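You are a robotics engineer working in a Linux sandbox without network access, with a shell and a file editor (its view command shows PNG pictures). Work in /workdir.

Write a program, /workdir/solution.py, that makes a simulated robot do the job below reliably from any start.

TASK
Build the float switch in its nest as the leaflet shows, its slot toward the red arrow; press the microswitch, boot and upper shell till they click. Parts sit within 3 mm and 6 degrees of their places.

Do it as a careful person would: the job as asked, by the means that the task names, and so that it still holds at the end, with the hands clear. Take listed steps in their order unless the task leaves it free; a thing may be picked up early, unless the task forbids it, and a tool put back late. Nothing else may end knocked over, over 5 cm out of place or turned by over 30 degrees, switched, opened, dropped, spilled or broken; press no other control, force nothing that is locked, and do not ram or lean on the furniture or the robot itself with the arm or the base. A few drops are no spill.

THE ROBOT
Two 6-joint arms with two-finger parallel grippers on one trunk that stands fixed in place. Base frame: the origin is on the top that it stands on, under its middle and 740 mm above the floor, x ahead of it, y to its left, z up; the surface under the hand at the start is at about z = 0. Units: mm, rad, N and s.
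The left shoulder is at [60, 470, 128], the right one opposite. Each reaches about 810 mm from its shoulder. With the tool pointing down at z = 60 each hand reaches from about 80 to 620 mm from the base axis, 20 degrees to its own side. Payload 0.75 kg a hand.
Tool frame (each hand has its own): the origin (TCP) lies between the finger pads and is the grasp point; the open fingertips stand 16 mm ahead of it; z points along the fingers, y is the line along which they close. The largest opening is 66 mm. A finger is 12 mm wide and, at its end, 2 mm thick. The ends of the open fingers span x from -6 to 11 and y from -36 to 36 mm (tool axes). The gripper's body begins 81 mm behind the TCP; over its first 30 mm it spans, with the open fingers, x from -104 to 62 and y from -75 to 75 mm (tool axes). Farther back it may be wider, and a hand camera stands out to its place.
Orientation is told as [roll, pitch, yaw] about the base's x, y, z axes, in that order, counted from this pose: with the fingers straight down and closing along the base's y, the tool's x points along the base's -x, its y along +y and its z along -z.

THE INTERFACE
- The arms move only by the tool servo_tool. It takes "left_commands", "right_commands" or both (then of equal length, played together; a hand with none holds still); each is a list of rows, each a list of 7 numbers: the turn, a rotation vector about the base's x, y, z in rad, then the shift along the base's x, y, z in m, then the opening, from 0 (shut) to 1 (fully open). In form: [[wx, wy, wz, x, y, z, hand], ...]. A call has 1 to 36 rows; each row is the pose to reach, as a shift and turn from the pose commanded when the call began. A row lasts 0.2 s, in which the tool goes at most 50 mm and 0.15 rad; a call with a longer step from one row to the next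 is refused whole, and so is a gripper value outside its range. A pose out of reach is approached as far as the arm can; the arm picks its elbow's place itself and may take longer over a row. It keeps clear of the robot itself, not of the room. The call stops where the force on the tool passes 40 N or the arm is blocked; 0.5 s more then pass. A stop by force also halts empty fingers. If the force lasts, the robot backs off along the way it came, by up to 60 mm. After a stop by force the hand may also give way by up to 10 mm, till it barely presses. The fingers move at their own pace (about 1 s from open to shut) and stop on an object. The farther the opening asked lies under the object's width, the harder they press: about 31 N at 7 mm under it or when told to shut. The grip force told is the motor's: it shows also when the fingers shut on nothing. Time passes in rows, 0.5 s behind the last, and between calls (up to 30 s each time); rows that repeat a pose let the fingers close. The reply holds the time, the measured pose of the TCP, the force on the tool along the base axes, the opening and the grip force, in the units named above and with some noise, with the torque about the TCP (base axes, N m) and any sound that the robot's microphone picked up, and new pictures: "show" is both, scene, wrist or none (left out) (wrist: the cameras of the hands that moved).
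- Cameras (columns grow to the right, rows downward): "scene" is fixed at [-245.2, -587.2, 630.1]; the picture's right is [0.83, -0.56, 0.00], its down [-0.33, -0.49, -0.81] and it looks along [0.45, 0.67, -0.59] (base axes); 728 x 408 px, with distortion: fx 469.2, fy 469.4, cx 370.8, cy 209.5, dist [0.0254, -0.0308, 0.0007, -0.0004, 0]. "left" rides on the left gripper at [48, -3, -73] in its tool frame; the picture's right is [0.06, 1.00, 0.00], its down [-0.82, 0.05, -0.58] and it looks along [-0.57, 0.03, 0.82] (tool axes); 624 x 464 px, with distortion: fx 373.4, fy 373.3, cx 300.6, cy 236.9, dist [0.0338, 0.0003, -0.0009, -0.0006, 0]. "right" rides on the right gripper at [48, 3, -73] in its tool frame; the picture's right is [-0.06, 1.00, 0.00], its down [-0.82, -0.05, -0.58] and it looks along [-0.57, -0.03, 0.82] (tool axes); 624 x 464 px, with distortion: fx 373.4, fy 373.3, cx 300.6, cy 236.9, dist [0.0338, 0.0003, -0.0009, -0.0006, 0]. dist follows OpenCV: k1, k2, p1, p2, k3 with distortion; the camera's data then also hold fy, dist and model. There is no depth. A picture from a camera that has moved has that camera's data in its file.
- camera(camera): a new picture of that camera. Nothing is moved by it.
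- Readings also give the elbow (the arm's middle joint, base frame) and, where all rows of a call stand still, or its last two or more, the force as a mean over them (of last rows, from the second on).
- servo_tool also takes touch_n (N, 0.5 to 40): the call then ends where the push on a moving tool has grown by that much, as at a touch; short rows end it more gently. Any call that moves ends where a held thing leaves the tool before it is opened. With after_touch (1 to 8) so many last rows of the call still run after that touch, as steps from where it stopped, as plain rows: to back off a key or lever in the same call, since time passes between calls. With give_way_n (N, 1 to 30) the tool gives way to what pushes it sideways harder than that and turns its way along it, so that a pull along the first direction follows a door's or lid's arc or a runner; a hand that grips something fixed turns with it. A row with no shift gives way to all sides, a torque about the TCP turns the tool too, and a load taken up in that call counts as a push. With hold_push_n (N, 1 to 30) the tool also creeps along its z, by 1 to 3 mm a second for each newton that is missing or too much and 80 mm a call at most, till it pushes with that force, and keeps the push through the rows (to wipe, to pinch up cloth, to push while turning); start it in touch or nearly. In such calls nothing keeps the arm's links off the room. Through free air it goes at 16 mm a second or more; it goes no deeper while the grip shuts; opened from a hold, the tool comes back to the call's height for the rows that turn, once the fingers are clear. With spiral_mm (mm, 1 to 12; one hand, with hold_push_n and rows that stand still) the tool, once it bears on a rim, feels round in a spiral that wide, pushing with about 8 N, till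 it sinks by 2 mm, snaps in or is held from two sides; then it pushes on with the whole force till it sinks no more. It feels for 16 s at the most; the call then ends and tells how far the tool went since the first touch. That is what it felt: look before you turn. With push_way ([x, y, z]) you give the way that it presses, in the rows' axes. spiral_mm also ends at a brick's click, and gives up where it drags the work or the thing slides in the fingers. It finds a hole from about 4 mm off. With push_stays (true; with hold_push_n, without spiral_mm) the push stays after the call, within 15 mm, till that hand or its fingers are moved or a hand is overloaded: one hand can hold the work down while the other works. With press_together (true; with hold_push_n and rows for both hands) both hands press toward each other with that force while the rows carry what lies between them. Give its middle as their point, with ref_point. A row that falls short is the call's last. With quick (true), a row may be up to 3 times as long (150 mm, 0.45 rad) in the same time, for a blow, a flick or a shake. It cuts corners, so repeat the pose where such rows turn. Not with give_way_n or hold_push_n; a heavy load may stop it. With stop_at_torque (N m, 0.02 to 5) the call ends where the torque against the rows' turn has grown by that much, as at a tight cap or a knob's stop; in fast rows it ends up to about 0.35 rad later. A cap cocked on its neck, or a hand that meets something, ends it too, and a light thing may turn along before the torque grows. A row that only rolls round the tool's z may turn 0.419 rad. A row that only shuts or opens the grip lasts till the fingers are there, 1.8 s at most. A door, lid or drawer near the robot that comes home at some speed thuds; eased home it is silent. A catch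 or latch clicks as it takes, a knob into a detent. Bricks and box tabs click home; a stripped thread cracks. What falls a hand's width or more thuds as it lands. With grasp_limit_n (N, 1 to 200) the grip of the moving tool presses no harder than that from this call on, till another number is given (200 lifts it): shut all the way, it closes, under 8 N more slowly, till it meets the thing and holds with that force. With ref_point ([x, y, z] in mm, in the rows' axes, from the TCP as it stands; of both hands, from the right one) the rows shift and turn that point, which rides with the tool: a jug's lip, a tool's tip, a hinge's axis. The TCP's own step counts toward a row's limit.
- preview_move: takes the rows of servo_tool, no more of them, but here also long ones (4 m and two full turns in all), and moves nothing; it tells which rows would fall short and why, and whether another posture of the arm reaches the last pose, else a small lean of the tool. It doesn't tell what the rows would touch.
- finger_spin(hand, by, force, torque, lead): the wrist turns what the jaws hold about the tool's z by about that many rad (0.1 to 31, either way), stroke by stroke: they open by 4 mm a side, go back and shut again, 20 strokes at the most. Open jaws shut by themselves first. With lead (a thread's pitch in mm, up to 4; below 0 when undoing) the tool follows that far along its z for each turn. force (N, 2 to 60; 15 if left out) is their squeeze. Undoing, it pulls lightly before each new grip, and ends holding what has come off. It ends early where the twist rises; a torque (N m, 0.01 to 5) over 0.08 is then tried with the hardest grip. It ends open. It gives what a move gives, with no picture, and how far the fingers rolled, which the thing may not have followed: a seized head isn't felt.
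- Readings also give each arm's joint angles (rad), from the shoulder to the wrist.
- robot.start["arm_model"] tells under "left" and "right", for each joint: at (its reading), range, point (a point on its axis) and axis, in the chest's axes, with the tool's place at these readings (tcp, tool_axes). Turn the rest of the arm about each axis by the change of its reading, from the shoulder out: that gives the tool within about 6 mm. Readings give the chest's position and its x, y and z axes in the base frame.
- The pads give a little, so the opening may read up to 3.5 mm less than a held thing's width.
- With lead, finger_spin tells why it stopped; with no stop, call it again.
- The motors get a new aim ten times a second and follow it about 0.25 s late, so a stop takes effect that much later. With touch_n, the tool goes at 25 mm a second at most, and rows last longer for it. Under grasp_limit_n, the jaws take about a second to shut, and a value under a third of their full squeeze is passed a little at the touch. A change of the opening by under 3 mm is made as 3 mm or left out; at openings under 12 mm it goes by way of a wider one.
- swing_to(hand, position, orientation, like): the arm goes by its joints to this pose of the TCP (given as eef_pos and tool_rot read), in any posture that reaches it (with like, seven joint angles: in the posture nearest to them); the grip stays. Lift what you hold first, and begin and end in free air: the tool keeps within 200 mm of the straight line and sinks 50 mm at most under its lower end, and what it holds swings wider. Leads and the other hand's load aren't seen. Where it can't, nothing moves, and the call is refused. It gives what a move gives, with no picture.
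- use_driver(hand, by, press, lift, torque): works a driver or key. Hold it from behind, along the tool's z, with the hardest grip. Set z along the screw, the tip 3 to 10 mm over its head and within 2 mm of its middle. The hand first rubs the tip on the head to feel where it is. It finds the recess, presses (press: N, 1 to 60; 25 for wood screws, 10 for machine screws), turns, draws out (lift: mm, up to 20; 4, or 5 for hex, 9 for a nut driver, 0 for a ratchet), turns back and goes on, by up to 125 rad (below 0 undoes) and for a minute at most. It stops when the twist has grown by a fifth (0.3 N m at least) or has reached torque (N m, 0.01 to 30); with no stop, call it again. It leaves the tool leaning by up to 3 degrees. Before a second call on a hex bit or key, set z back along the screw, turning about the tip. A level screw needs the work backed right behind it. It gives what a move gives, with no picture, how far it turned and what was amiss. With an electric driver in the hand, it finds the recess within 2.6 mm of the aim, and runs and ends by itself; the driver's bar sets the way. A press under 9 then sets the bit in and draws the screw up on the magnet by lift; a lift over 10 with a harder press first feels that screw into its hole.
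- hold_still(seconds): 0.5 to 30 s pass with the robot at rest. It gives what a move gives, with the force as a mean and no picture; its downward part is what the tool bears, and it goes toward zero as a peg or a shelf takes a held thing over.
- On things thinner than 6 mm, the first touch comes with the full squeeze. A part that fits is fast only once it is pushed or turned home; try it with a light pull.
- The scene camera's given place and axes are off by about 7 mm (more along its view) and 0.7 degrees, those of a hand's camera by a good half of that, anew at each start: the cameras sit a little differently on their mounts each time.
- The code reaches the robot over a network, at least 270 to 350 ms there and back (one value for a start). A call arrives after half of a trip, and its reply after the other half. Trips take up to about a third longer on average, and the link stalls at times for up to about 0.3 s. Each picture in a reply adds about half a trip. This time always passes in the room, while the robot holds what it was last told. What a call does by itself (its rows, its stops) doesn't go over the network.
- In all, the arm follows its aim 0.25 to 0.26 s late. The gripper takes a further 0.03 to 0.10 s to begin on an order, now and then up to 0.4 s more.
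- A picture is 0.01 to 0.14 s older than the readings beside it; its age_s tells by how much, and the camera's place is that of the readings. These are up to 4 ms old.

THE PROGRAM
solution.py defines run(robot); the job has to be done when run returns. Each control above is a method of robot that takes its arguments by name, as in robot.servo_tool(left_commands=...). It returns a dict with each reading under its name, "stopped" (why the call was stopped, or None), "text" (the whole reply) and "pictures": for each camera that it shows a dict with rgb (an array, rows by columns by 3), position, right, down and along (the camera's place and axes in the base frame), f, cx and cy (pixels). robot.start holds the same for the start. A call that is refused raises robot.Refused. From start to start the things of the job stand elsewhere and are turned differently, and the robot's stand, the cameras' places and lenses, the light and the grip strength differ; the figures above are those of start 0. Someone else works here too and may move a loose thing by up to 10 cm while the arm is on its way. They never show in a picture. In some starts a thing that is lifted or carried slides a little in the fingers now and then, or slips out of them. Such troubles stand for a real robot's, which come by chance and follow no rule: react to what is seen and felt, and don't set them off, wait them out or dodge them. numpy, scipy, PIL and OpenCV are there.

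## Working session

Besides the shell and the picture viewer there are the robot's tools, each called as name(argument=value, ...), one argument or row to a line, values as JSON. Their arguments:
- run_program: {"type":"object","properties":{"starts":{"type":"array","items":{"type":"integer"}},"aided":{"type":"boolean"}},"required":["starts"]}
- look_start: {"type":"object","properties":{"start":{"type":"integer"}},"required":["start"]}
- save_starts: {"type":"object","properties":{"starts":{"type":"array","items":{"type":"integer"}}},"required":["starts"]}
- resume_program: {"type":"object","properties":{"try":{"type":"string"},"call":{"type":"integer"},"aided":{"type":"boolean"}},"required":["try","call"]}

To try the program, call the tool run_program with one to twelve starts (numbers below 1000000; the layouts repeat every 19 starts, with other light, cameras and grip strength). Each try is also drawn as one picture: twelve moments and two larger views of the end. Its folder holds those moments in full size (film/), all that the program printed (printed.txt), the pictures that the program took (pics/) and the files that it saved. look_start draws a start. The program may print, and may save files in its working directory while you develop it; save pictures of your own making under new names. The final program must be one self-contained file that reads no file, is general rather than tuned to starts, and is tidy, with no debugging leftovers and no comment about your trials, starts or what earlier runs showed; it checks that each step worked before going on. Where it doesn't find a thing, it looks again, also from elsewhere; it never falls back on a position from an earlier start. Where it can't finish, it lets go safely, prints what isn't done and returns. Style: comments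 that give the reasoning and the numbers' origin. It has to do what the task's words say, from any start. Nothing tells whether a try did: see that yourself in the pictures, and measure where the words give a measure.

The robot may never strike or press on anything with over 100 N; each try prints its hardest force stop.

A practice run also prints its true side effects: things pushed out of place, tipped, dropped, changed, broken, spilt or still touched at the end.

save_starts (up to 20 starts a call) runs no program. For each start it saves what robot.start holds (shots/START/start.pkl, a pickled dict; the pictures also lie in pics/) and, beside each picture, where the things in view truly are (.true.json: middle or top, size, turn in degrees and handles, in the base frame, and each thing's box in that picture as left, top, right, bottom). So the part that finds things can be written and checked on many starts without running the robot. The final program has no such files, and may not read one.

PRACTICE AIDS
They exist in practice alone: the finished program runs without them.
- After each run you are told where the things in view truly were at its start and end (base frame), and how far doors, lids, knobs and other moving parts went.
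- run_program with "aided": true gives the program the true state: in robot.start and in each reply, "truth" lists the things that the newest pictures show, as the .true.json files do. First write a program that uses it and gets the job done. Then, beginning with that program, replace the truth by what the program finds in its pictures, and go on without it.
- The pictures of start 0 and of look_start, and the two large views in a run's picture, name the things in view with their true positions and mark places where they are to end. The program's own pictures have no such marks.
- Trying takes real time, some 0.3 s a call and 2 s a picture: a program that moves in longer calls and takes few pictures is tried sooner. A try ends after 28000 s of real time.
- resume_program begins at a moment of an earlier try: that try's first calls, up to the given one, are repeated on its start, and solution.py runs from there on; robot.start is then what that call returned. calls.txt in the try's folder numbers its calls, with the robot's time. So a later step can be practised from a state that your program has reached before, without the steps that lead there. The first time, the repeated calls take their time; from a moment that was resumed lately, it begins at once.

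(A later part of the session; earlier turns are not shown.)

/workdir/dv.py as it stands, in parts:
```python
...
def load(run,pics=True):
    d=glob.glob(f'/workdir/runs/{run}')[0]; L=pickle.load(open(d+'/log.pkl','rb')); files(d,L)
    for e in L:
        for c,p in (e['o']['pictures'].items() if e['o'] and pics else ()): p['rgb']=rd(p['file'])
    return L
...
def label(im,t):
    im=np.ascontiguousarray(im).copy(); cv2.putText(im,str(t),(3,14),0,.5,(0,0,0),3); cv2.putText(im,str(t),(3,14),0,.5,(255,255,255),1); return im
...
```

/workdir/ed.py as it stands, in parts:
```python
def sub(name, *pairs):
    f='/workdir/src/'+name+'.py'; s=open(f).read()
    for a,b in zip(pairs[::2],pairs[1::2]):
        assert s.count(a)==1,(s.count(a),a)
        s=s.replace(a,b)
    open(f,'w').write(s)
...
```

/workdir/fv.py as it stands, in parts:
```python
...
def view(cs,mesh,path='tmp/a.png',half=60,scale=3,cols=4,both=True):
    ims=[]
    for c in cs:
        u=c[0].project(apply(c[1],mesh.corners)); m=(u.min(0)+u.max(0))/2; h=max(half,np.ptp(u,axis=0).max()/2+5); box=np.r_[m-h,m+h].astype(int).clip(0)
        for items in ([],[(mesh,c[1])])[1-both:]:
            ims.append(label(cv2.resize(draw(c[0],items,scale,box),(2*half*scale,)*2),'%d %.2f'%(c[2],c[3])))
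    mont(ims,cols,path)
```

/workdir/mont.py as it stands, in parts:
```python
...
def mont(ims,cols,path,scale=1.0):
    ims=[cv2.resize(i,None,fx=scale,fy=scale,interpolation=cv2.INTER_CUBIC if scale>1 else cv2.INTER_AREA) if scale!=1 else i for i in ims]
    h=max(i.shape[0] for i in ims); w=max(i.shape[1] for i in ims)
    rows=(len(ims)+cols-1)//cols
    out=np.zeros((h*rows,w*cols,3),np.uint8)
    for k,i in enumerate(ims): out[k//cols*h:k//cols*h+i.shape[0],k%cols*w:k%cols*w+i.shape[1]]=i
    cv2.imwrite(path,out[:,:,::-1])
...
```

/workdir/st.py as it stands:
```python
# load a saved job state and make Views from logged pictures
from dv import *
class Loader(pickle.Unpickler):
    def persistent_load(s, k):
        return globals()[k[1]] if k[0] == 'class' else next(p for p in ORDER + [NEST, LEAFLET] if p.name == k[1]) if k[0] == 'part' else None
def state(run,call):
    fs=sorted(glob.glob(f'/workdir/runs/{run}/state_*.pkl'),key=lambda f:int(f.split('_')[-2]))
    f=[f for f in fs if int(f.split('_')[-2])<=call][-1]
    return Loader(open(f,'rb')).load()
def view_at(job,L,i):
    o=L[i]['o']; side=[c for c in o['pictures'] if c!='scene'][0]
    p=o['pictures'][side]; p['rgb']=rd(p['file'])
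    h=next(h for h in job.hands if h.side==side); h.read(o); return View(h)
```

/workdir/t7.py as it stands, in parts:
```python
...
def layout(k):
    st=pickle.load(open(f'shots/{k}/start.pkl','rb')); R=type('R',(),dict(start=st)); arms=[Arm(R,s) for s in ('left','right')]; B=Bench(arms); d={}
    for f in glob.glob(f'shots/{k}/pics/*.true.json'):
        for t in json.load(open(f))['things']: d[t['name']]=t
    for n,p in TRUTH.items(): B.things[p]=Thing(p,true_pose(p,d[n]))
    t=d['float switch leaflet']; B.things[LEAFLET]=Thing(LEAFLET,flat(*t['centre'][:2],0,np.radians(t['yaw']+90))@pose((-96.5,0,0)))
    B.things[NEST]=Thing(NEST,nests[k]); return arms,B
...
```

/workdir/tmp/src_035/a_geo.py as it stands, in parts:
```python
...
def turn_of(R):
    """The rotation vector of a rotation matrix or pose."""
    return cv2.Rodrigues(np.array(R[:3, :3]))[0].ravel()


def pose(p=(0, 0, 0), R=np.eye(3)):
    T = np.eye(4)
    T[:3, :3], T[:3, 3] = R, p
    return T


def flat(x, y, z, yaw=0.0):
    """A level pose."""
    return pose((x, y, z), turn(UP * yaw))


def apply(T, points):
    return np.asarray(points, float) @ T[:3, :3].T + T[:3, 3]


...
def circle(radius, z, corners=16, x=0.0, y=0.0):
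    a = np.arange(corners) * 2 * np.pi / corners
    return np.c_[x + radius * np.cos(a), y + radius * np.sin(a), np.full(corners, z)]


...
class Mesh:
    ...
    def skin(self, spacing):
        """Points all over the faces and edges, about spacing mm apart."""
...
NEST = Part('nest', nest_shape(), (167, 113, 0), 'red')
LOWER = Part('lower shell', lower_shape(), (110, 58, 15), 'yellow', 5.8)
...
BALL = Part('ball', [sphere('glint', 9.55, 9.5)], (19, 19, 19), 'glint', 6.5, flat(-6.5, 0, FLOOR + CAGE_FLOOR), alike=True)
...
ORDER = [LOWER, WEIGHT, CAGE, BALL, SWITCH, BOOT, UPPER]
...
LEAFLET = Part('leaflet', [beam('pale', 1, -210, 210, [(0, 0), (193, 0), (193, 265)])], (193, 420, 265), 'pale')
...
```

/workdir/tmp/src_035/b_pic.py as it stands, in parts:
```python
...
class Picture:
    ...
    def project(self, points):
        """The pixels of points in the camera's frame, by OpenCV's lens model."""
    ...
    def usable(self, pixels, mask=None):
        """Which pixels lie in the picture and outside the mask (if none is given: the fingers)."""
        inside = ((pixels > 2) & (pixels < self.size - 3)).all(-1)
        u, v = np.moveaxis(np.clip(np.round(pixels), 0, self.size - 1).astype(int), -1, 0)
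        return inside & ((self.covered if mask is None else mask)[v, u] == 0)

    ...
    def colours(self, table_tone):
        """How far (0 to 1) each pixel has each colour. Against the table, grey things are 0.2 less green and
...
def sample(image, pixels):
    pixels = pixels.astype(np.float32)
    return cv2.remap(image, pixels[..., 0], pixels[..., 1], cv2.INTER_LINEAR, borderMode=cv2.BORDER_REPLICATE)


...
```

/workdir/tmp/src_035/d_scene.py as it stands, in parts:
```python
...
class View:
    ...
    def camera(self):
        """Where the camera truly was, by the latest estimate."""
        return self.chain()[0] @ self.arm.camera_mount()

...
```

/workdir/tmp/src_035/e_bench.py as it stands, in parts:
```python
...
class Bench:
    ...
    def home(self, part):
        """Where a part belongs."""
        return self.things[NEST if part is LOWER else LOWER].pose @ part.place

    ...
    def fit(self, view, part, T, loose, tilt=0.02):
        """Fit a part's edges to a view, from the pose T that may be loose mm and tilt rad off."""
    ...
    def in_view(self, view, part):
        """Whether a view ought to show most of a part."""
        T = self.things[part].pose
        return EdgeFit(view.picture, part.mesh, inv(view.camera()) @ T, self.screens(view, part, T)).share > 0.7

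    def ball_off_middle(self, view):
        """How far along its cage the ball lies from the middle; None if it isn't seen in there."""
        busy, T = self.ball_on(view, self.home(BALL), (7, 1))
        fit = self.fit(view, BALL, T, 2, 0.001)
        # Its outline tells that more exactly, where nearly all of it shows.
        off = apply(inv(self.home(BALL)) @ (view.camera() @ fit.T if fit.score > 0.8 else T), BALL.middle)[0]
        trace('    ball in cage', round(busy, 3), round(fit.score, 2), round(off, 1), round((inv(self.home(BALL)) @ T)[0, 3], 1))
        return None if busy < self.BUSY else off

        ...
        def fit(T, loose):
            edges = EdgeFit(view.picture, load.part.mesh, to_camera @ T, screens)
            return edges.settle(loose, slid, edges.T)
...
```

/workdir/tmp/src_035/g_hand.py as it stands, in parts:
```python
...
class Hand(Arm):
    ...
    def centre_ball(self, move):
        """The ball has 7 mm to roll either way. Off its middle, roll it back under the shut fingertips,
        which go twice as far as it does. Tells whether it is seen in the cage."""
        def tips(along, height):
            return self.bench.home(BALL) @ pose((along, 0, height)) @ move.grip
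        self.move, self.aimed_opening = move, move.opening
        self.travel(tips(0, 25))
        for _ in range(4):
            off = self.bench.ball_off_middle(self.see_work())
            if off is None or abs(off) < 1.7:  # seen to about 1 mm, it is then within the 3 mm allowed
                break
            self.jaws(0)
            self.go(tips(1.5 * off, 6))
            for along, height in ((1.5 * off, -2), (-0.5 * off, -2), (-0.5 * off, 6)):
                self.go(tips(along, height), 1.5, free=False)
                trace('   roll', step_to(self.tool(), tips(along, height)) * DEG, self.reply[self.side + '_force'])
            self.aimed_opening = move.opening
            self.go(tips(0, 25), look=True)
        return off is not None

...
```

```bash
cd /workdir && python - <<'E'
from ed import *
sub('e_bench','''        # Its outline tells that more exactly, where nearly all of it shows.
        off = apply(inv(self.home(BALL)) @ (view.camera() @ fit.T if fit.score > 0.8 else T), BALL.middle)[0]
''','''        # Where most of its outline shows, that gives the line of sight, which meets its known height within 0.5 mm.
        places = view.camera()[:3, 3], apply(view.camera() @ fit.T if fit.score > 0.65 else T, BALL.middle)
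        eye, seen = apply(inv(self.home(BALL)), places) - BALL.middle
        off = eye[0] + (seen[0] - eye[0]) * eye[2] / (eye[2] - seen[2])
''')
sub('g_hand',"abs(off) < 1.7:  # seen to about 1 mm, it is then within the 3 mm allowed","abs(off) < 1.2:  # of the 3 mm allowed, 1 is kept for the upper shell's jolt")
E
./mk.sh; cat src/f_plan.py; sed -n '/^def rested/,$p' src/b_pic.py
```

```text
# ---------------------------------------------------------------- where a hand can go

# The gripper's body as the robot's description gives it, taken to go on like that up to the
# wrist, and a 42 mm camera round the camera's place.
BODY = [np.vstack([rect(83, 75, z, x=-21) for z in (-200, -81)]), np.vstack([rect(19, 24, z, x=47) for z in (-100, -61)])]
FINGER = finger_shape(0, -81)[0][1]
BODY_HULLS, FINGER_HULL = [hull(corners) for corners in BODY], hull(FINGER)


def room(points, T, opening, load=None):
    """The least gaps that the fingers, the gripper's body and the load of a tool at T leave to some points
    and to the table."""
    def gap(planes, others, corners):
        least = (others @ planes[:, :3].T + planes[:, 3]).max(1).min(initial=99)
        return min(least, apply(T, corners)[:, 2].min())
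    points = apply(inv(T), points)
    points = points[(abs(points + [0, 0, 60]) < [130, 100, 150]).all(1)]  # a box round the hand
    folded = np.c_[points[:, 0], abs(points[:, 1]) - opening / 2, points[:, 2]]
    fingers = gap(FINGER_HULL, folded, FINGER)
    body = min(gap(planes, points, corners) for planes, corners in zip(BODY_HULLS, BODY))
    if not load:
        return fingers, body, 99
    near = apply(inv(load.pose), points)
    near = near[norm(near, axis=1) < load.part.reach + 45]
    return fingers, body, gap(load.part.hull, near, apply(load.pose, load.part.mesh.corners))


class Move:
    """One pick and place: the tool's pose in the part's frame, the part's width between the jaws
    (0: it is only touched from above), the opening to come with, and where the part goes: a pose
    on the table or, into the nest, one like Part.place."""

    def __init__(self, arm, part, grip, width, opening, cost):
        self.arm, self.part, self.grip, self.width, self.opening, self.cost = arm, part, grip, width, opening, cost
        self.goal, self.into_nest = None, False

    def to(self, goal, cost, into_nest=False):
        """This pick with a goal, at so much more cost."""
        move = Move(self.arm, self.part, self.grip, self.width, self.opening, self.cost + cost)
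        move.goal, move.into_nest = goal, into_nest
        return move


def cheapest(moves):
    return min(filter(None, moves), key=lambda move: move.cost, default=None)


class Planner:
    """Chooses the next move for a part. A part is set in only from straight above with the jaws closing
    across the shell. Where no hand can take it like that, it is first put down elsewhere, or stood up.
    Costs weigh what makes a move less sure: a joint at its limit, tight jaws or a tight body cost 3 each,
    a radian of lean 4, and having gone wrong before 2."""

    BACK = 50.0  # mm from which a hand comes in along its fingers: the part is then in full view
    RELAY = 4.0  # what putting a part down on the way costs
    # For each joint, rad from its limits: what must be left for corrections of some mm, and from where on it is at ease.
    SPARE, EASE = np.array([[0.02, 0.08, 0.2, 0.08, 0.06, 0.12], [0.09, 0.3, 0.6, 0.4, 0.2, 0.5]])

    def __init__(self, bench, arms, part):
        self.bench, self.arms, self.part = bench, arms, part
        self.points, self.leaflet = bench.obstacles(part), apply(bench.things[LEAFLET].pose, LEAFLET.skin)

    def strain(self, arm, T, back):
        """How awkward (from 0 up) it is for an arm to get to T from the pose back; None if it can't."""
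        q = arm.solve(T, spare=self.SPARE)
        if q is None or arm.solve(back, q + arm.errors[:6], 0.5 * self.SPARE) is None:
            return None
        return 3 * ramp(np.minimum(q - arm.limits[:, 0], arm.limits[:, 1] - q), self.EASE, self.SPARE).sum()

    def picks(self, T, axes, tilts):
        """The ways to take the part at T with the jaws closing along one of its own axes, best first."""
        part, moves = self.part, []
        up = np.round(T[2, :3] / abs(T[2, :3]).max() * 0.51)  # the one of its own axes that points up most
        # A shell may be taken off its middle and, among other things, a part by its top.
        alongs = (0, 20, -20) if part in (LOWER, UPPER) else (0,)
        rises = (0, 4, 8) if self.bench.askew(part, T) and part not in (LOWER, BALL) else (0,)
        for axis, sign, tilt, along, rise in product(axes, (1, -1), np.radians(tilts), alongs, rises):
            if abs(axis @ up) > 0.1:
                continue
            R = turn(axis * sign * tilt) @ np.transpose([cross(axis * sign, -up), axis * sign, -up])
            # The lower corner of a leaning fingertip stays 3 mm over the table, and the tip 4 mm under the part's top.
            tip = np.array([along, 0, max(part.grip, 3 + 5 * abs(np.sin(tilt)))]) if up[2] > 0 else part.middle
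            tip = tip + up * min(rise, abs(up) @ part.size / 2 - 4 - up @ (tip - part.middle))
            grip, width = pose(tip - R @ TIP, R), part.size[np.argmax(abs(axis))]
            for arm in self.arms:
                strain = self.strain(arm, T @ grip, T @ grip @ pose(-UP * self.BACK))
                if strain is None:
                    continue
                # The hand arrives within about 2 mm: open as wide as leaves the fingers' backs that much room.
                for play in (14, 10, 7, 5):
                    opening = min(width + play, FULL_OPENING)
                    fingers, body, _ = room(self.points, T @ grip, opening)
                    if fingers > min(2.4, (play - 3) / 4):
                        cost = strain + 4 * abs(tilt) + abs(along) / 8 + rise + ramp(play, 14, 5) * 3 + ramp(body, 20, 4) * 3
                        cost += 2 * sum(old.arm is arm and apart(old.grip, grip, 40) < 5 for old in self.bench.failures)
                        moves += [Move(arm, part, grip, width, opening, cost)] * bool(body > 4)
                        break
        return sorted(moves, key=lambda move: move.cost)

    def closing_axes(self, final):
        """The part's own axes along which the jaws may close on it; for the final move, only across the shell."""
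        if self.part is BALL:
            return [turn(UP * yaw)[1] for yaw in np.arange(6) * np.pi / 6]
        x, y, z = np.eye(3)
        return [y] if final or self.part in (LOWER, UPPER) else [y, z] if self.part is BOOT else [y, x, z]

    def direct(self, T):
        """The best move from T straight into the nest, or None."""
        part, moves = self.part, []
        place = self.bench.things[NEST].pose @ part.place
        for move in self.picks(T, self.closing_axes(True), [0]) if T[2, 2] > 0.9 else ():
            # The ball goes in with whichever of its axes the jaws close along across the shell.
            squared = flat(0, 0, 0, np.arctan2(move.grip[0, 1], move.grip[1, 1]) if part is BALL else 0)
            for spin in (squared, squared @ HALF_TURN)[:1 + part.alike]:
                tool = place @ spin @ move.grip
                strain = self.strain(move.arm, tool, raised(tool, 40))
                if strain is not None and room(self.leaflet, tool, 0)[1] > 5:
                    moves.append(move.to(part.place @ spin, strain, True))
        return cheapest(moves)

    def spots(self, T):
        """Free places on the table as (cost, place), those first that are little out of the way from T
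        to the nest, have 45 mm of room all round and lie in the middle of the hands' reach."""
        places, nest = np.mgrid[150:430:30.0, -360:361:30.0].reshape(2, -1).T, self.bench.things[NEST].pose[:2, 3]
        low = self.points[self.points[:, 2] < 60][::3, :2]
        gaps = np.array([norm(low - place, axis=1).min() for place in places]) - self.part.reach
        detour = norm(places - T[:2, 3], axis=1) + norm(places - nest, axis=1) - norm(nest - T[:2, 3])
        costs = (detour + 4 * np.maximum(45 - gaps, 0) + 0.3 * abs(places[:, 0] - 300)) / 70
        return [(costs[k], places[k]) for k in np.argsort(costs) if gaps[k] > 12 and self.bench.on_table(*places[k])]

    def landing(self, move, goal):
        """The move, ending on the table at goal; None if the hand doesn't get there."""
        tool = goal @ move.grip
        strain = self.strain(move.arm, tool, raised(tool, 40))
        if strain is not None:
            fingers, body, _ = room(self.points, tool, move.width + 10)
            if fingers > 2.4 and body > 6:
                return move.to(goal, self.RELAY + strain + ramp(body, 20, 6) * 3)
        return None

    def carries(self, T, rest):
        """The picks at T with which the part can be put down in the resting pose rest. For a quarter turn
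        the hand leans one way to take it and the other way to put it down."""
        axes = [axis for axis in self.closing_axes(False) if abs(rest[2, :3] @ axis) < 0.5]
        tilts = (40, 47, 50) if rest[2, :3] @ T[2, :3] < 0.5 else (0, 12, 22, 30, 35, 40, 44)
        moves = self.picks(T, axes, sorted({sign * tilt for tilt in tilts for sign in (1, -1)}))
        # The gripper's body meets the table at a lean of some 50 degrees, toward its wide side sooner.
        moves = [move for move in moves if (rest @ move.grip)[2, 2] < -np.cos(np.radians(51))]
        return [move for move in moves if room(np.empty((0, 3)), rest @ move.grip, 0)[1] > 6][:24]

    def relay(self, moves, rest, spots, then=None, best=None):
        """The cheapest of some picks and spots to put the part down at, counting the move then(goal) that follows."""
        found = 0
        for (detour, spot), yaw in product(spots if moves else (), np.arange(12) * np.pi / 6):
            # Something a little cheaper isn't worth a long search.
            bound = best.cost - detour - 1 - 0.3 * found if best else np.inf
            if bound < moves[0].cost + self.RELAY:
                break
            goal = flat(*spot, 0, yaw) @ rest
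            move = next(filter(None, (self.landing(move, goal) for move in moves if move.cost + self.RELAY < bound)), None)
            following = then(goal) if then and move and move.cost < bound else None
            if move and (following or not then):
                best, found = cheapest([best, move.to(goal, detour + (following.cost if then else 0))]), found + 1
        return best

    def same_rest(self, T):
        """The resting pose that is most like T."""
        return rested(self.part, pose(-T[:3, :3] @ self.part.middle, T[:3, :3]))

    def upright_pick(self, T):
        return cheapest(self.picks(T, self.closing_axes(True), [0]))

    def stand_up(self, T, spots=None):
        """The move that turns the part by a quarter toward upright, on the spot unless others are given."""
        upright, on_end, *_ = resting_poses(self.part, True)
        rest = on_end if T[2, 2] < -0.5 or self.part is BOOT and abs(T[2, 1]) > 0.5 else upright
        then = (self.direct if spots else self.upright_pick) if rest is upright else None
        return self.relay(self.carries(T, rest), rest, spots or [(0, apply(T, self.part.middle)[:2])], then)

    def way_out(self, move, T):
        """Where to put down a part that is in the hand at T, lying as it is most nearly held."""
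        return self.relay([move], self.same_rest(T), self.spots(T))

    def drag(self, T, spots):
        """Beside the trunk a hand gets to a part only leaning away from it, and its jaws may then not close
        across the part. It can still press its shut fingertips on the part's top and draw it to a free spot."""
        part, moves, middle = self.part, [], apply(T, self.part.middle)
        low, skin = cKDTree(self.points[self.points[:, 2] < 2 * middle[2]]), apply(T, part.skin[::4])

        def clear(tool, shift):
            return all(min(room(self.points, pose(step) @ tool, 0)) > 6 and low.query(skin + step)[0].min() > 5
                       for step in np.linspace(0, 1, 20)[1:, None] * shift)
        alongs = (0, 30, -30) if part in (LOWER, UPPER) else (0,)
        for arm, lean, along in product(self.arms, np.radians([25, 32, 39, 46, 52]), alongs):
            # It leans square to the first joint's limit, and about the jaws' line, so that the pads touch.
            R = turn(UP * arm.sign * (np.pi / 2 - SWIVEL[1])) @ tool_turn(0, (0, lean))
            tool = pose(middle * [1, 1, 2] + along * T[:3, 0] - R @ TIP, R)
            strain = self.strain(arm, tool, tool @ pose(-UP * self.BACK))
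            if strain is not None:
                moves.append(Move(arm, part, inv(T) @ tool, 0, 40, strain + 4 * lean + abs(along) / 20))
        nearest = sorted((spot for _, spot in spots), key=lambda spot: norm(spot - middle[:2]))[:12]
        for spot, move in product(nearest, sorted(moves, key=lambda move: move.cost)):
            shift = np.r_[spot - middle[:2], 0]
            end = pose(shift) @ T @ move.grip
            if self.strain(move.arm, end, raised(end, 50)) is not None and clear(T @ move.grip, shift):
                return move.to(pose(shift) @ T, 0)
        return None

    def touch_ball(self):
        """The move that has the shut fingertips on top of the ball in its cage."""
        moves = []
        for arm, spin in product(self.arms, (np.eye(4), HALF_TURN)):
            grip = spin @ pose(UP * BALL.size[2], DOWN) @ pose(-TIP)
            tool = self.bench.home(BALL) @ grip
            strain = self.strain(arm, tool, raised(tool, 30))
            moves += [Move(arm, BALL, grip, 0, 40, strain)] * (strain is not None)
        return cheapest(moves)

    def plan(self, clear_away=False):
        """The best next move, or None. A part that is only to be cleared away doesn't go into the nest."""
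        T = self.bench.things[self.part].pose
        rest, spots = self.same_rest(T), self.spots(T)
        if T[2, 2] < 0.7:
            move = self.stand_up(T, spots) or self.relay(self.carries(T, rest), rest, spots, self.stand_up)
        else:
            direct = None if clear_away else self.direct(T)
            if direct and direct.cost < self.RELAY:
                return direct
            moves = self.carries(T, rest)
            move = self.relay(moves, rest, spots, self.direct, direct) or self.relay(moves, rest, spots, self.upright_pick)
        return move or self.drag(T, spots)
def rested(part, T):
    """The pose nearest to T in which a part lies flat on the table."""
    up = T[:3, np.argmax(abs(T[2, :3]))]
    up = up * np.sign(up[2])
    axis = cross(up, UP)
    R = turn(axis / np.sinc(np.arcsin(norm(axis)) / np.pi)) @ T[:3, :3]
    x, y, _ = apply(T, part.middle) - R @ part.middle
    return pose((x, y, -(part.feet @ R[2]).min()), R)


def resting_poses(part, tumbled):
    """The ways a part may lie, with its middle over the origin. Only the microswitch is laid out on its side,
    and only the small blocks tumble when they fall."""
    quarters = [(0, 0), (0, 1), (0, -1), (1, 0), (-1, 0), (2, 0)]
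    if not tumbled or part in (NEST, LOWER, UPPER, BALL):
        quarters = [(0, 1) if part is SWITCH else (0, 0)]
    turns = [turn(np.array([x, y, 0]) * np.pi / 2) for x, y in quarters]
    return [np.eye(4) if R[2, 2] > 0.9 else rested(part, pose(-R @ part.middle, R)) for R in turns]


def stencil(part, T, eye, level, grain, radius):
    """What a part at T looks like from eye, cast onto a level plane: weights for each colour and
    for a ring round it, in a square of 2 * radius + 1 cells. Small marks get the root of their share."""
    mesh = part.look
    corners, middles = apply(T, mesh.corners), apply(T, mesh.middles)
    cast = eye[:2] + (corners[:, :2] - eye[:2]) * (eye[2] - level) / (eye[2] - corners[:, 2:])
    cells = np.round((cast / grain + radius) * 8).astype(np.int32)
    normals = mesh.normals @ T[:3, :3].T
    labels, names = np.zeros((2 * radius + 1,) * 2, np.uint8), [None]
    for k in np.argsort(middles[:, 2]):
        if normals[k] @ (eye - middles[k]) > 0:
            # Upright steel faces mirror the table, so only the top tells anything.
            colour = None if mesh.colours[k] == 'steel' and normals[k, 2] < 0.9 else mesh.colours[k]
            names += [colour] * (colour not in names)
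            cv2.fillConvexPoly(labels, cells[mesh.faces[k]], 1 + names.index(colour), cv2.LINE_8, 3)
    layers = {name: labels == 1 + k for k, name in enumerate(names) if name}
    away = cv2.distanceTransform((labels == 0).astype(np.uint8), cv2.DIST_L2, 3)
    layers['ring'] = (away > 1.2) & (away < 4)
    layers = {name: layer for name, layer in layers.items() if layer.sum() > 3}
    total = sum(np.sqrt(layer.sum()) for layer in layers.values())
    return {name: (layer / np.sqrt(layer.sum()) / total).astype(np.float32) for name, layer in layers.items()}


def search(picture, colours, camera, part, rests, mask, where, floor=0.0):
    """Poses (best first, with a score from -1 to 1) at which a part's colours match the picture, among the
    places that where(x, y) allows. The picture is laid flat onto the table in tiles, and each that has the
    part's colour is compared with the part in each resting pose, at every 10 degrees."""
    # Cells are about a pixel wide, but larger for large parts, to save time.
    level, grain = floor + max(part.size[2], 16) / 2, max(part.reach / 26, camera[2, 3] / 350, 0.6)
    tile = max(50, 2.5 * part.reach)
    eye, to_camera = camera[:3, 3], inv(camera)

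    def seen_at(x, y):
        points = apply(to_camera, np.stack([x, y, np.full_like(x, level)], -1))
        pixels = picture.project(points)
        return pixels, picture.usable(pixels, mask) & (points[..., 2] > 20)
    x, y = np.mgrid[-60:520:3.0, -460:460:3.0]  # the table between the arms' feet, up to the leaflet
    pixels, usable = seen_at(x, y)
    hits = usable & where(x, y) & (sample(colours[part.colour], pixels) > 0.6)
    tiles, counts = np.unique(np.round(np.c_[x[hits], y[hits]] / tile), axis=0, return_counts=True)
    radius, found = int((part.reach * 1.1 + part.size[2] * 0.5) / grain) + 5, []
    half = radius + int((tile / 2 + part.reach * (0.9 if part is NEST else 0.4)) / grain)
    for middle in tiles[counts > 2] * tile:
        y, x = np.mgrid[-half:half + 1, -half:half + 1] * grain + middle[::-1, None, None]
        pixels, usable = seen_at(x, y)
        names = {*part.mesh.colours, 'table'} - {None}
        votes = {name: (2 * sample(colours[name], pixels) - 1) * usable for name in names}
        votes['ring'] = votes['table'] if floor == 0 else -votes[part.colour]
        yaws = [0] if part is BALL else np.arange(0, np.pi if part is WEIGHT else 2 * np.pi, np.pi / 18)
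        for rest in rests:
            for yaw in yaws:
                T = flat(0, 0, floor, yaw) @ rest
                layers = stencil(part, T, eye - [*middle, 0], level, grain, radius)
                fit = sum(cv2.matchTemplate(votes[name], layer, cv2.TM_CCORR) for name, layer in layers.items())
                _, score, _, (column, row) = cv2.minMaxLoc(fit)
                at = x[row + radius, column + radius], y[row + radius, column + radius]
                found += [(score, flat(*at, 0) @ T)] * bool(where(*at))
    return sorted(found, key=lambda entry: -entry[0])
```

```bash
cd /workdir && python - <<'E'
from t7 import *
for k in range(19):
    arms,B=layout(k); N=B.things[NEST].pose; Lf=B.things[LEAFLET].pose
    gaps=[]
    for p in ORDER:
        pts=apply(B.things[p].pose,p.skin)[:,:2]; tr=cKDTree(pts)
        g={o.name[:4]:tr.query(apply(t.pose,o.skin[o.skin[:,2]<30])[:,:2])[0].min() for o,t in B.things.items() if o is not p and not(o is BALL and p is LOWER)}
        n=min(g,key=g.get); gaps.append(f'{p.name[:4]}({B.things[p].pose[0,3]:.0f},{B.things[p].pose[1,3]:.0f}){n[0]}{g[n]:.0f}')
    print(k,N[:2,3].round(),round(np.degrees(turn_of(N)[2])),Lf[:2,3].round(),round(np.degrees(turn_of(Lf)[2])),*gaps)
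E
```

```text
0 [244.  30.] -90 [449.  34.] -2 lowe(295,298)c33 weig(144,75)n25 cage(314,195)l33 ball(375,87)n65 micr(126,-93)b69 boot(147,5)n21 uppe(128,-251)m101
1 [292.  74.] -90 [455. 109.] 3 lowe(175,84)n8 weig(378,-30)n22 cage(406,-93)w39 ball(271,194)n27 micr(341,-81)w34 boot(393,-168)c40 uppe(187,-126)m74
2 [292.  12.] -90 [501.  48.] -7 lowe(163,131)n25 weig(331,133)n23 cage(384,-2)n14 ball(387,108)n31 micr(198,-166)n91 boot(325,-83)n0 uppe(151,-15)n27
3 [296.  78.] -90 [459. 130.] -1 lowe(186,217)n24 weig(343,218)n44 cage(292,-98)n70 ball(390,95)n28 micr(192,-250)u88 boot(170,114)n59 uppe(129,-140)m88
4 [244.  80.] -90 [367. 149.] -4 lowe(123,303)n95 weig(159,69)n10 cage(101,14)w46 ball(112,119)w41 micr(287,174)n0 boot(295,-74)l25 uppe(136,-179)c118
5 [290. -18.] -90 [ 494. -127.] 12 lowe(295,279)w107 weig(374,136)n57 cage(214,91)n10 ball(386,7)n30 micr(330,-141)n15 boot(168,-53)n55 uppe(310,-263)m79
6 [246.  66.] -90 [439.  -1.] 3 lowe(348,206)n17 weig(305,331)l72 cage(363,34)b22 ball(64,123)n116 micr(104,-30)n75 boot(374,-23)c22 uppe(265,-179)b125
7 [298. -84.] -90 [ 476. -153.] 5 lowe(290,196)w139 weig(133,75)b42 cage(398,-122)n20 ball(172,18)w42 micr(310,-188)n0 boot(349,-279)m84 uppe(120,-162)n65
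8 [242. -84.] -90 [392.  22.] 12 lowe(42,141)c71 weig(294,206)l38 cage(186,86)l71 ball(84,14)c91 micr(319,69)n51 boot(279,-232)n53 uppe(120,-204)n45
9 [292.  20.] -90 [491. -52.] -6 lowe(145,45)n42 weig(376,31)n9 cage(214,262)b79 ball(300,192)m22 micr(344,181)b22 boot(92,-75)l43 uppe(184,-235)b115
10 [292.  20.] -90 [436. -76.] -3 lowe(207,284)w60 weig(267,185)c50 cage(346,153)n29 ball(388,37)n30 micr(277,-151)u26 boot(254,-244)m62 uppe(360,-155)m26
11 [ 242. -126.] -90 [439. -74.] -10 lowe(340,-69)n11 weig(198,7)n34 cage(271,161)w142 ball(255,-90)n0 micr(155,-158)n30 boot(233,-292)n73 uppe(10,-135)m92
12 [292.  74.] -90 [489. 148.] -6 lowe(282,369)w88 weig(367,237)b48 cage(384,-17)n16 ball(400,305)w48 micr(221,38)n5 boot(197,-21)m25 uppe(195,-125)b29
13 [300. -84.] -90 [ 417. -112.] 18 lowe(248,84)w18 weig(314,61)l18 cage(87,54)l109 ball(253,102)l0 micr(214,-184)n27 boot(256,-248)m41 uppe(115,-125)m63
14 [294. -86.] -90 [ 478. -158.] -5 lowe(264,173)n116 weig(388,3)n25 cage(400,-200)n44 ball(310,-255)c73 micr(221,-391)b121 boot(392,-362)l55 uppe(96,-124)n82
15 [298.  26.] -90 [476.  72.] 1 lowe(182,200)c41 weig(324,132)n5 cage(169,82)l41 ball(291,56)n0 micr(414,84)n35 boot(212,-166)u58 uppe(323,-158)n41
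16 [294.  26.] -90 [357. 149.] -1 lowe(250,221)w40 weig(276,306)l40 cage(197,18)n25 ball(292,197)l0 micr(311,-106)u36 boot(299,-298)u157 uppe(202,-93)n20
17 [246.  28.] -90 [450.  13.] -12 lowe(213,216)n68 weig(89,114)l81 cage(303,-188)l87 ball(51,239)l95 micr(356,89)n53 boot(410,-315)l78 uppe(147,-100)n33
18 [294. -36.] -90 [468.  43.] 0 lowe(219,170)n95 weig(404,231)l54 cage(197,0)n21 ball(240,102)l32 micr(417,23)n41 boot(264,-133)n2 uppe(168,-97)b18
```

```bash
cd /workdir; cat > busy.py <<'E'
from st import *
def nest_views(run):
    L=load(run,False); job=state(run,60 if 0 else min(int(f.split('_')[-2]) for f in glob.glob(f'runs/{run}/state_*.pkl')))
    B=job.bench; out=[]
    for i,e in enumerate(L[:42]):
        if i>6 and e['o'] and e['o']['pictures'] and e['tag'] in('survey','nest'):
            v=view_at(job,L,i)
            if B.in_view(v,NEST) or e['tag']=='nest': out.append((i,v))
    return B,out
def busy_map(B,view,z=11):
    x,y=np.mgrid[-92:92.5,-65:65.5]
    points=apply(inv(view.camera())@B.things[NEST].pose,np.dstack([x,y,0*x+z])); pixels=view.picture.project(points)
    disc=cv2.getStructuringElement(cv2.MORPH_ELLIPSE,(17,17)).astype(np.float32)
    busy=np.sqrt(sample(view.colours()['busy'],pixels))*view.picture.usable(pixels)
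    return cv2.filter2D(busy,-1,disc/disc.sum())**2, sample(view.picture.rgb,pixels)
if __name__=='__main__':
    ims=[]
    for run in ('035_start1189','035_start1188','035_start1026','022_start53'):
        B,V=nest_views(run)
        for i,v in V[:2]+V[-4:]:
            m,rgb=busy_map(B,v); h=cv2.applyColorMap(np.clip(m/0.08*255,0,255).astype(np.uint8),cv2.COLORMAP_JET)[:,:,::-1]
            ims.append(label(cv2.resize(np.hstack([rgb,h]),None,fx=1.2,fy=1.2),f'{i} {m.max():.3f} d{norm(v.camera()[:3,3]-B.things[NEST].pose[:3,3]):.0f}'))
    mont(ims,6,'tmp/m.png')
E
python busy.py
```

```text
(no output)
```

View /workdir/tmp/m.png

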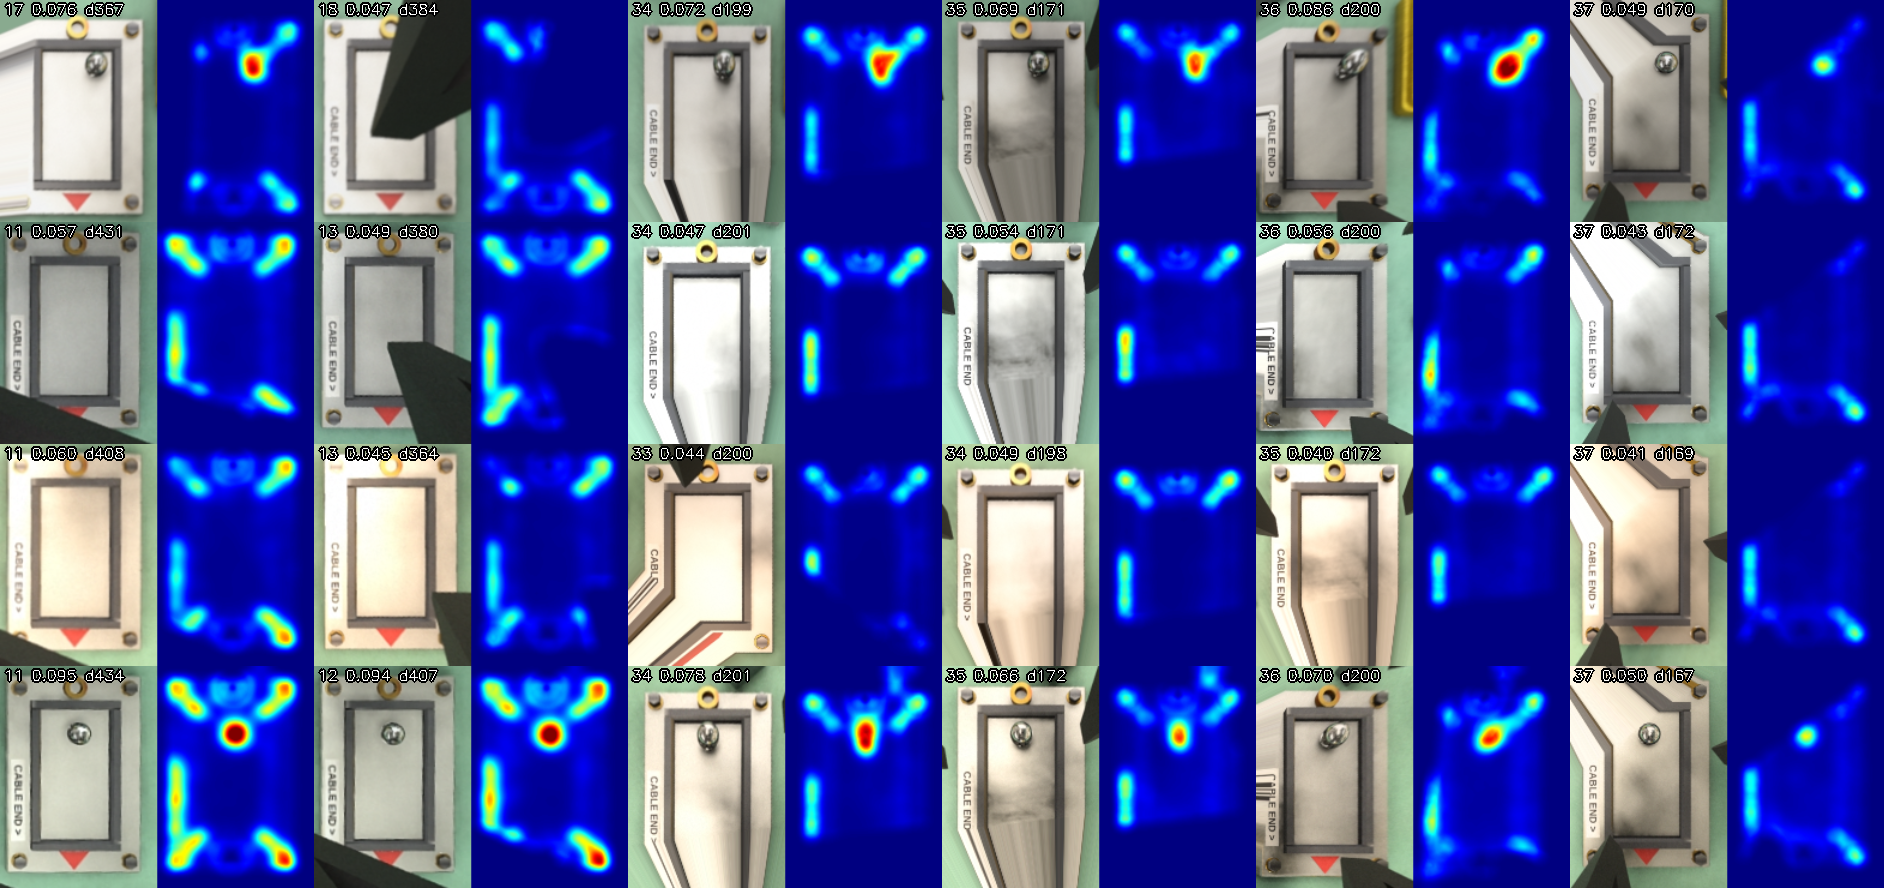

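```bash
cd /workdir && cat > busy2.py <<'E'
from busy import *
def peaks(B,v,n=6):
    m,_=busy_map(B,v); m[:9]=m[-9:]=0; m[:,:9]=m[:,-9:]=0; out=[]
    for _ in range(n):
        _,b,_,(c,r)=cv2.minMaxLoc(m)
        if b<0.035: break
        out.append((b,r-92,c-65)); cv2.circle(m,(c,r),10,0,-1)
    return out
if __name__=='__main__':
  rows=[]
  for d in sorted(glob.glob('runs/022_*')+glob.glob('runs/035_*')+glob.glob('runs/021_*')):
    run=d.split('/')[1]; B,V=nest_views(run); N=B.things[NEST].pose; ball=B.things.pop(BALL).pose
    for i,v in V:
        for b,x,y in peaks(B,v):
            T=N@flat(x,y,0); f=B.fit(v,BALL,T,3,0.001); F=v.camera()@f.T
            rows.append((run,i,b,f.score,f.share,x,y,norm(v.camera()[:3,3]-T[:3,3]),norm((F-ball)[:2,3])))
  pickle.dump(rows,open('tmp/busy2.pkl','wb'))
  for name,sel in (('near',lambda r:r[7]<260),('far',lambda r:r[7]>=260)):
    pos=[r for r in rows if sel(r) and r[8]<8]; neg=sorted([r for r in rows if sel(r) and r[8]>20],key=lambda r:-r[3])
    print(name,len(pos),np.round(np.percentile([r[3] for r in pos],[0,10,25,50,100])*100),len(neg),np.round(np.percentile([r[3] for r in neg],[50,90,99,100])*100))
    for r in neg[:8]: print('  ',*[round(x,3) if isinstance(x,float) else x for x in r])
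E
time python busy2.py
```

```text
near 51 [21. 52. 58. 71. 96.] 1391 [42. 51. 56. 61.]
   035_start1189 27 0.054 0.614 0.955 63 -44 242.205 116.441
   035_start1156 31 0.042 0.592 0.682 22 -46 222.141 203.257
   021_start46 28 0.044 0.579 0.636 24 -43 193.703 89.427
   035_start1139 32 0.046 0.572 0.682 22 -46 223.762 152.423
   022_start49 27 0.051 0.571 0.933 63 -43 242.496 116.662
   022_start55 27 0.037 0.569 0.93 36 -45 226.254 295.395
   035_start1110 28 0.055 0.567 0.705 24 -44 192.808 88.439
   021_start42 33 0.056 0.566 0.693 -73 48 208.043 180.459
far 19 [58. 66. 83. 91. 99.] 1041 [46. 63. 70. 72.]
   021_start43 20 0.051 0.717 1.0 22 -51 404.536 158.119
   022_start51 20 0.049 0.715 1.0 -1 -50 392.936 184.934
   035_start1156 20 0.062 0.713 1.0 24 -50 414.882 208.313
   022_start51 20 0.049 0.712 1.0 11 -51 392.418 192.227
   022_start52 21 0.053 0.711 1.0 -1 -50 381.952 191.382
   022_start49 18 0.057 0.71 1.0 77 43 377.373 120.675
   035_start1042 20 0.055 0.704 1.0 24 -50 415.19 209.696
   022_start49 20 0.07 0.704 1.0 21 -49 390.123 85.187
real	0m56.521s
user	1m17.851s
sys	0m1.145s
```

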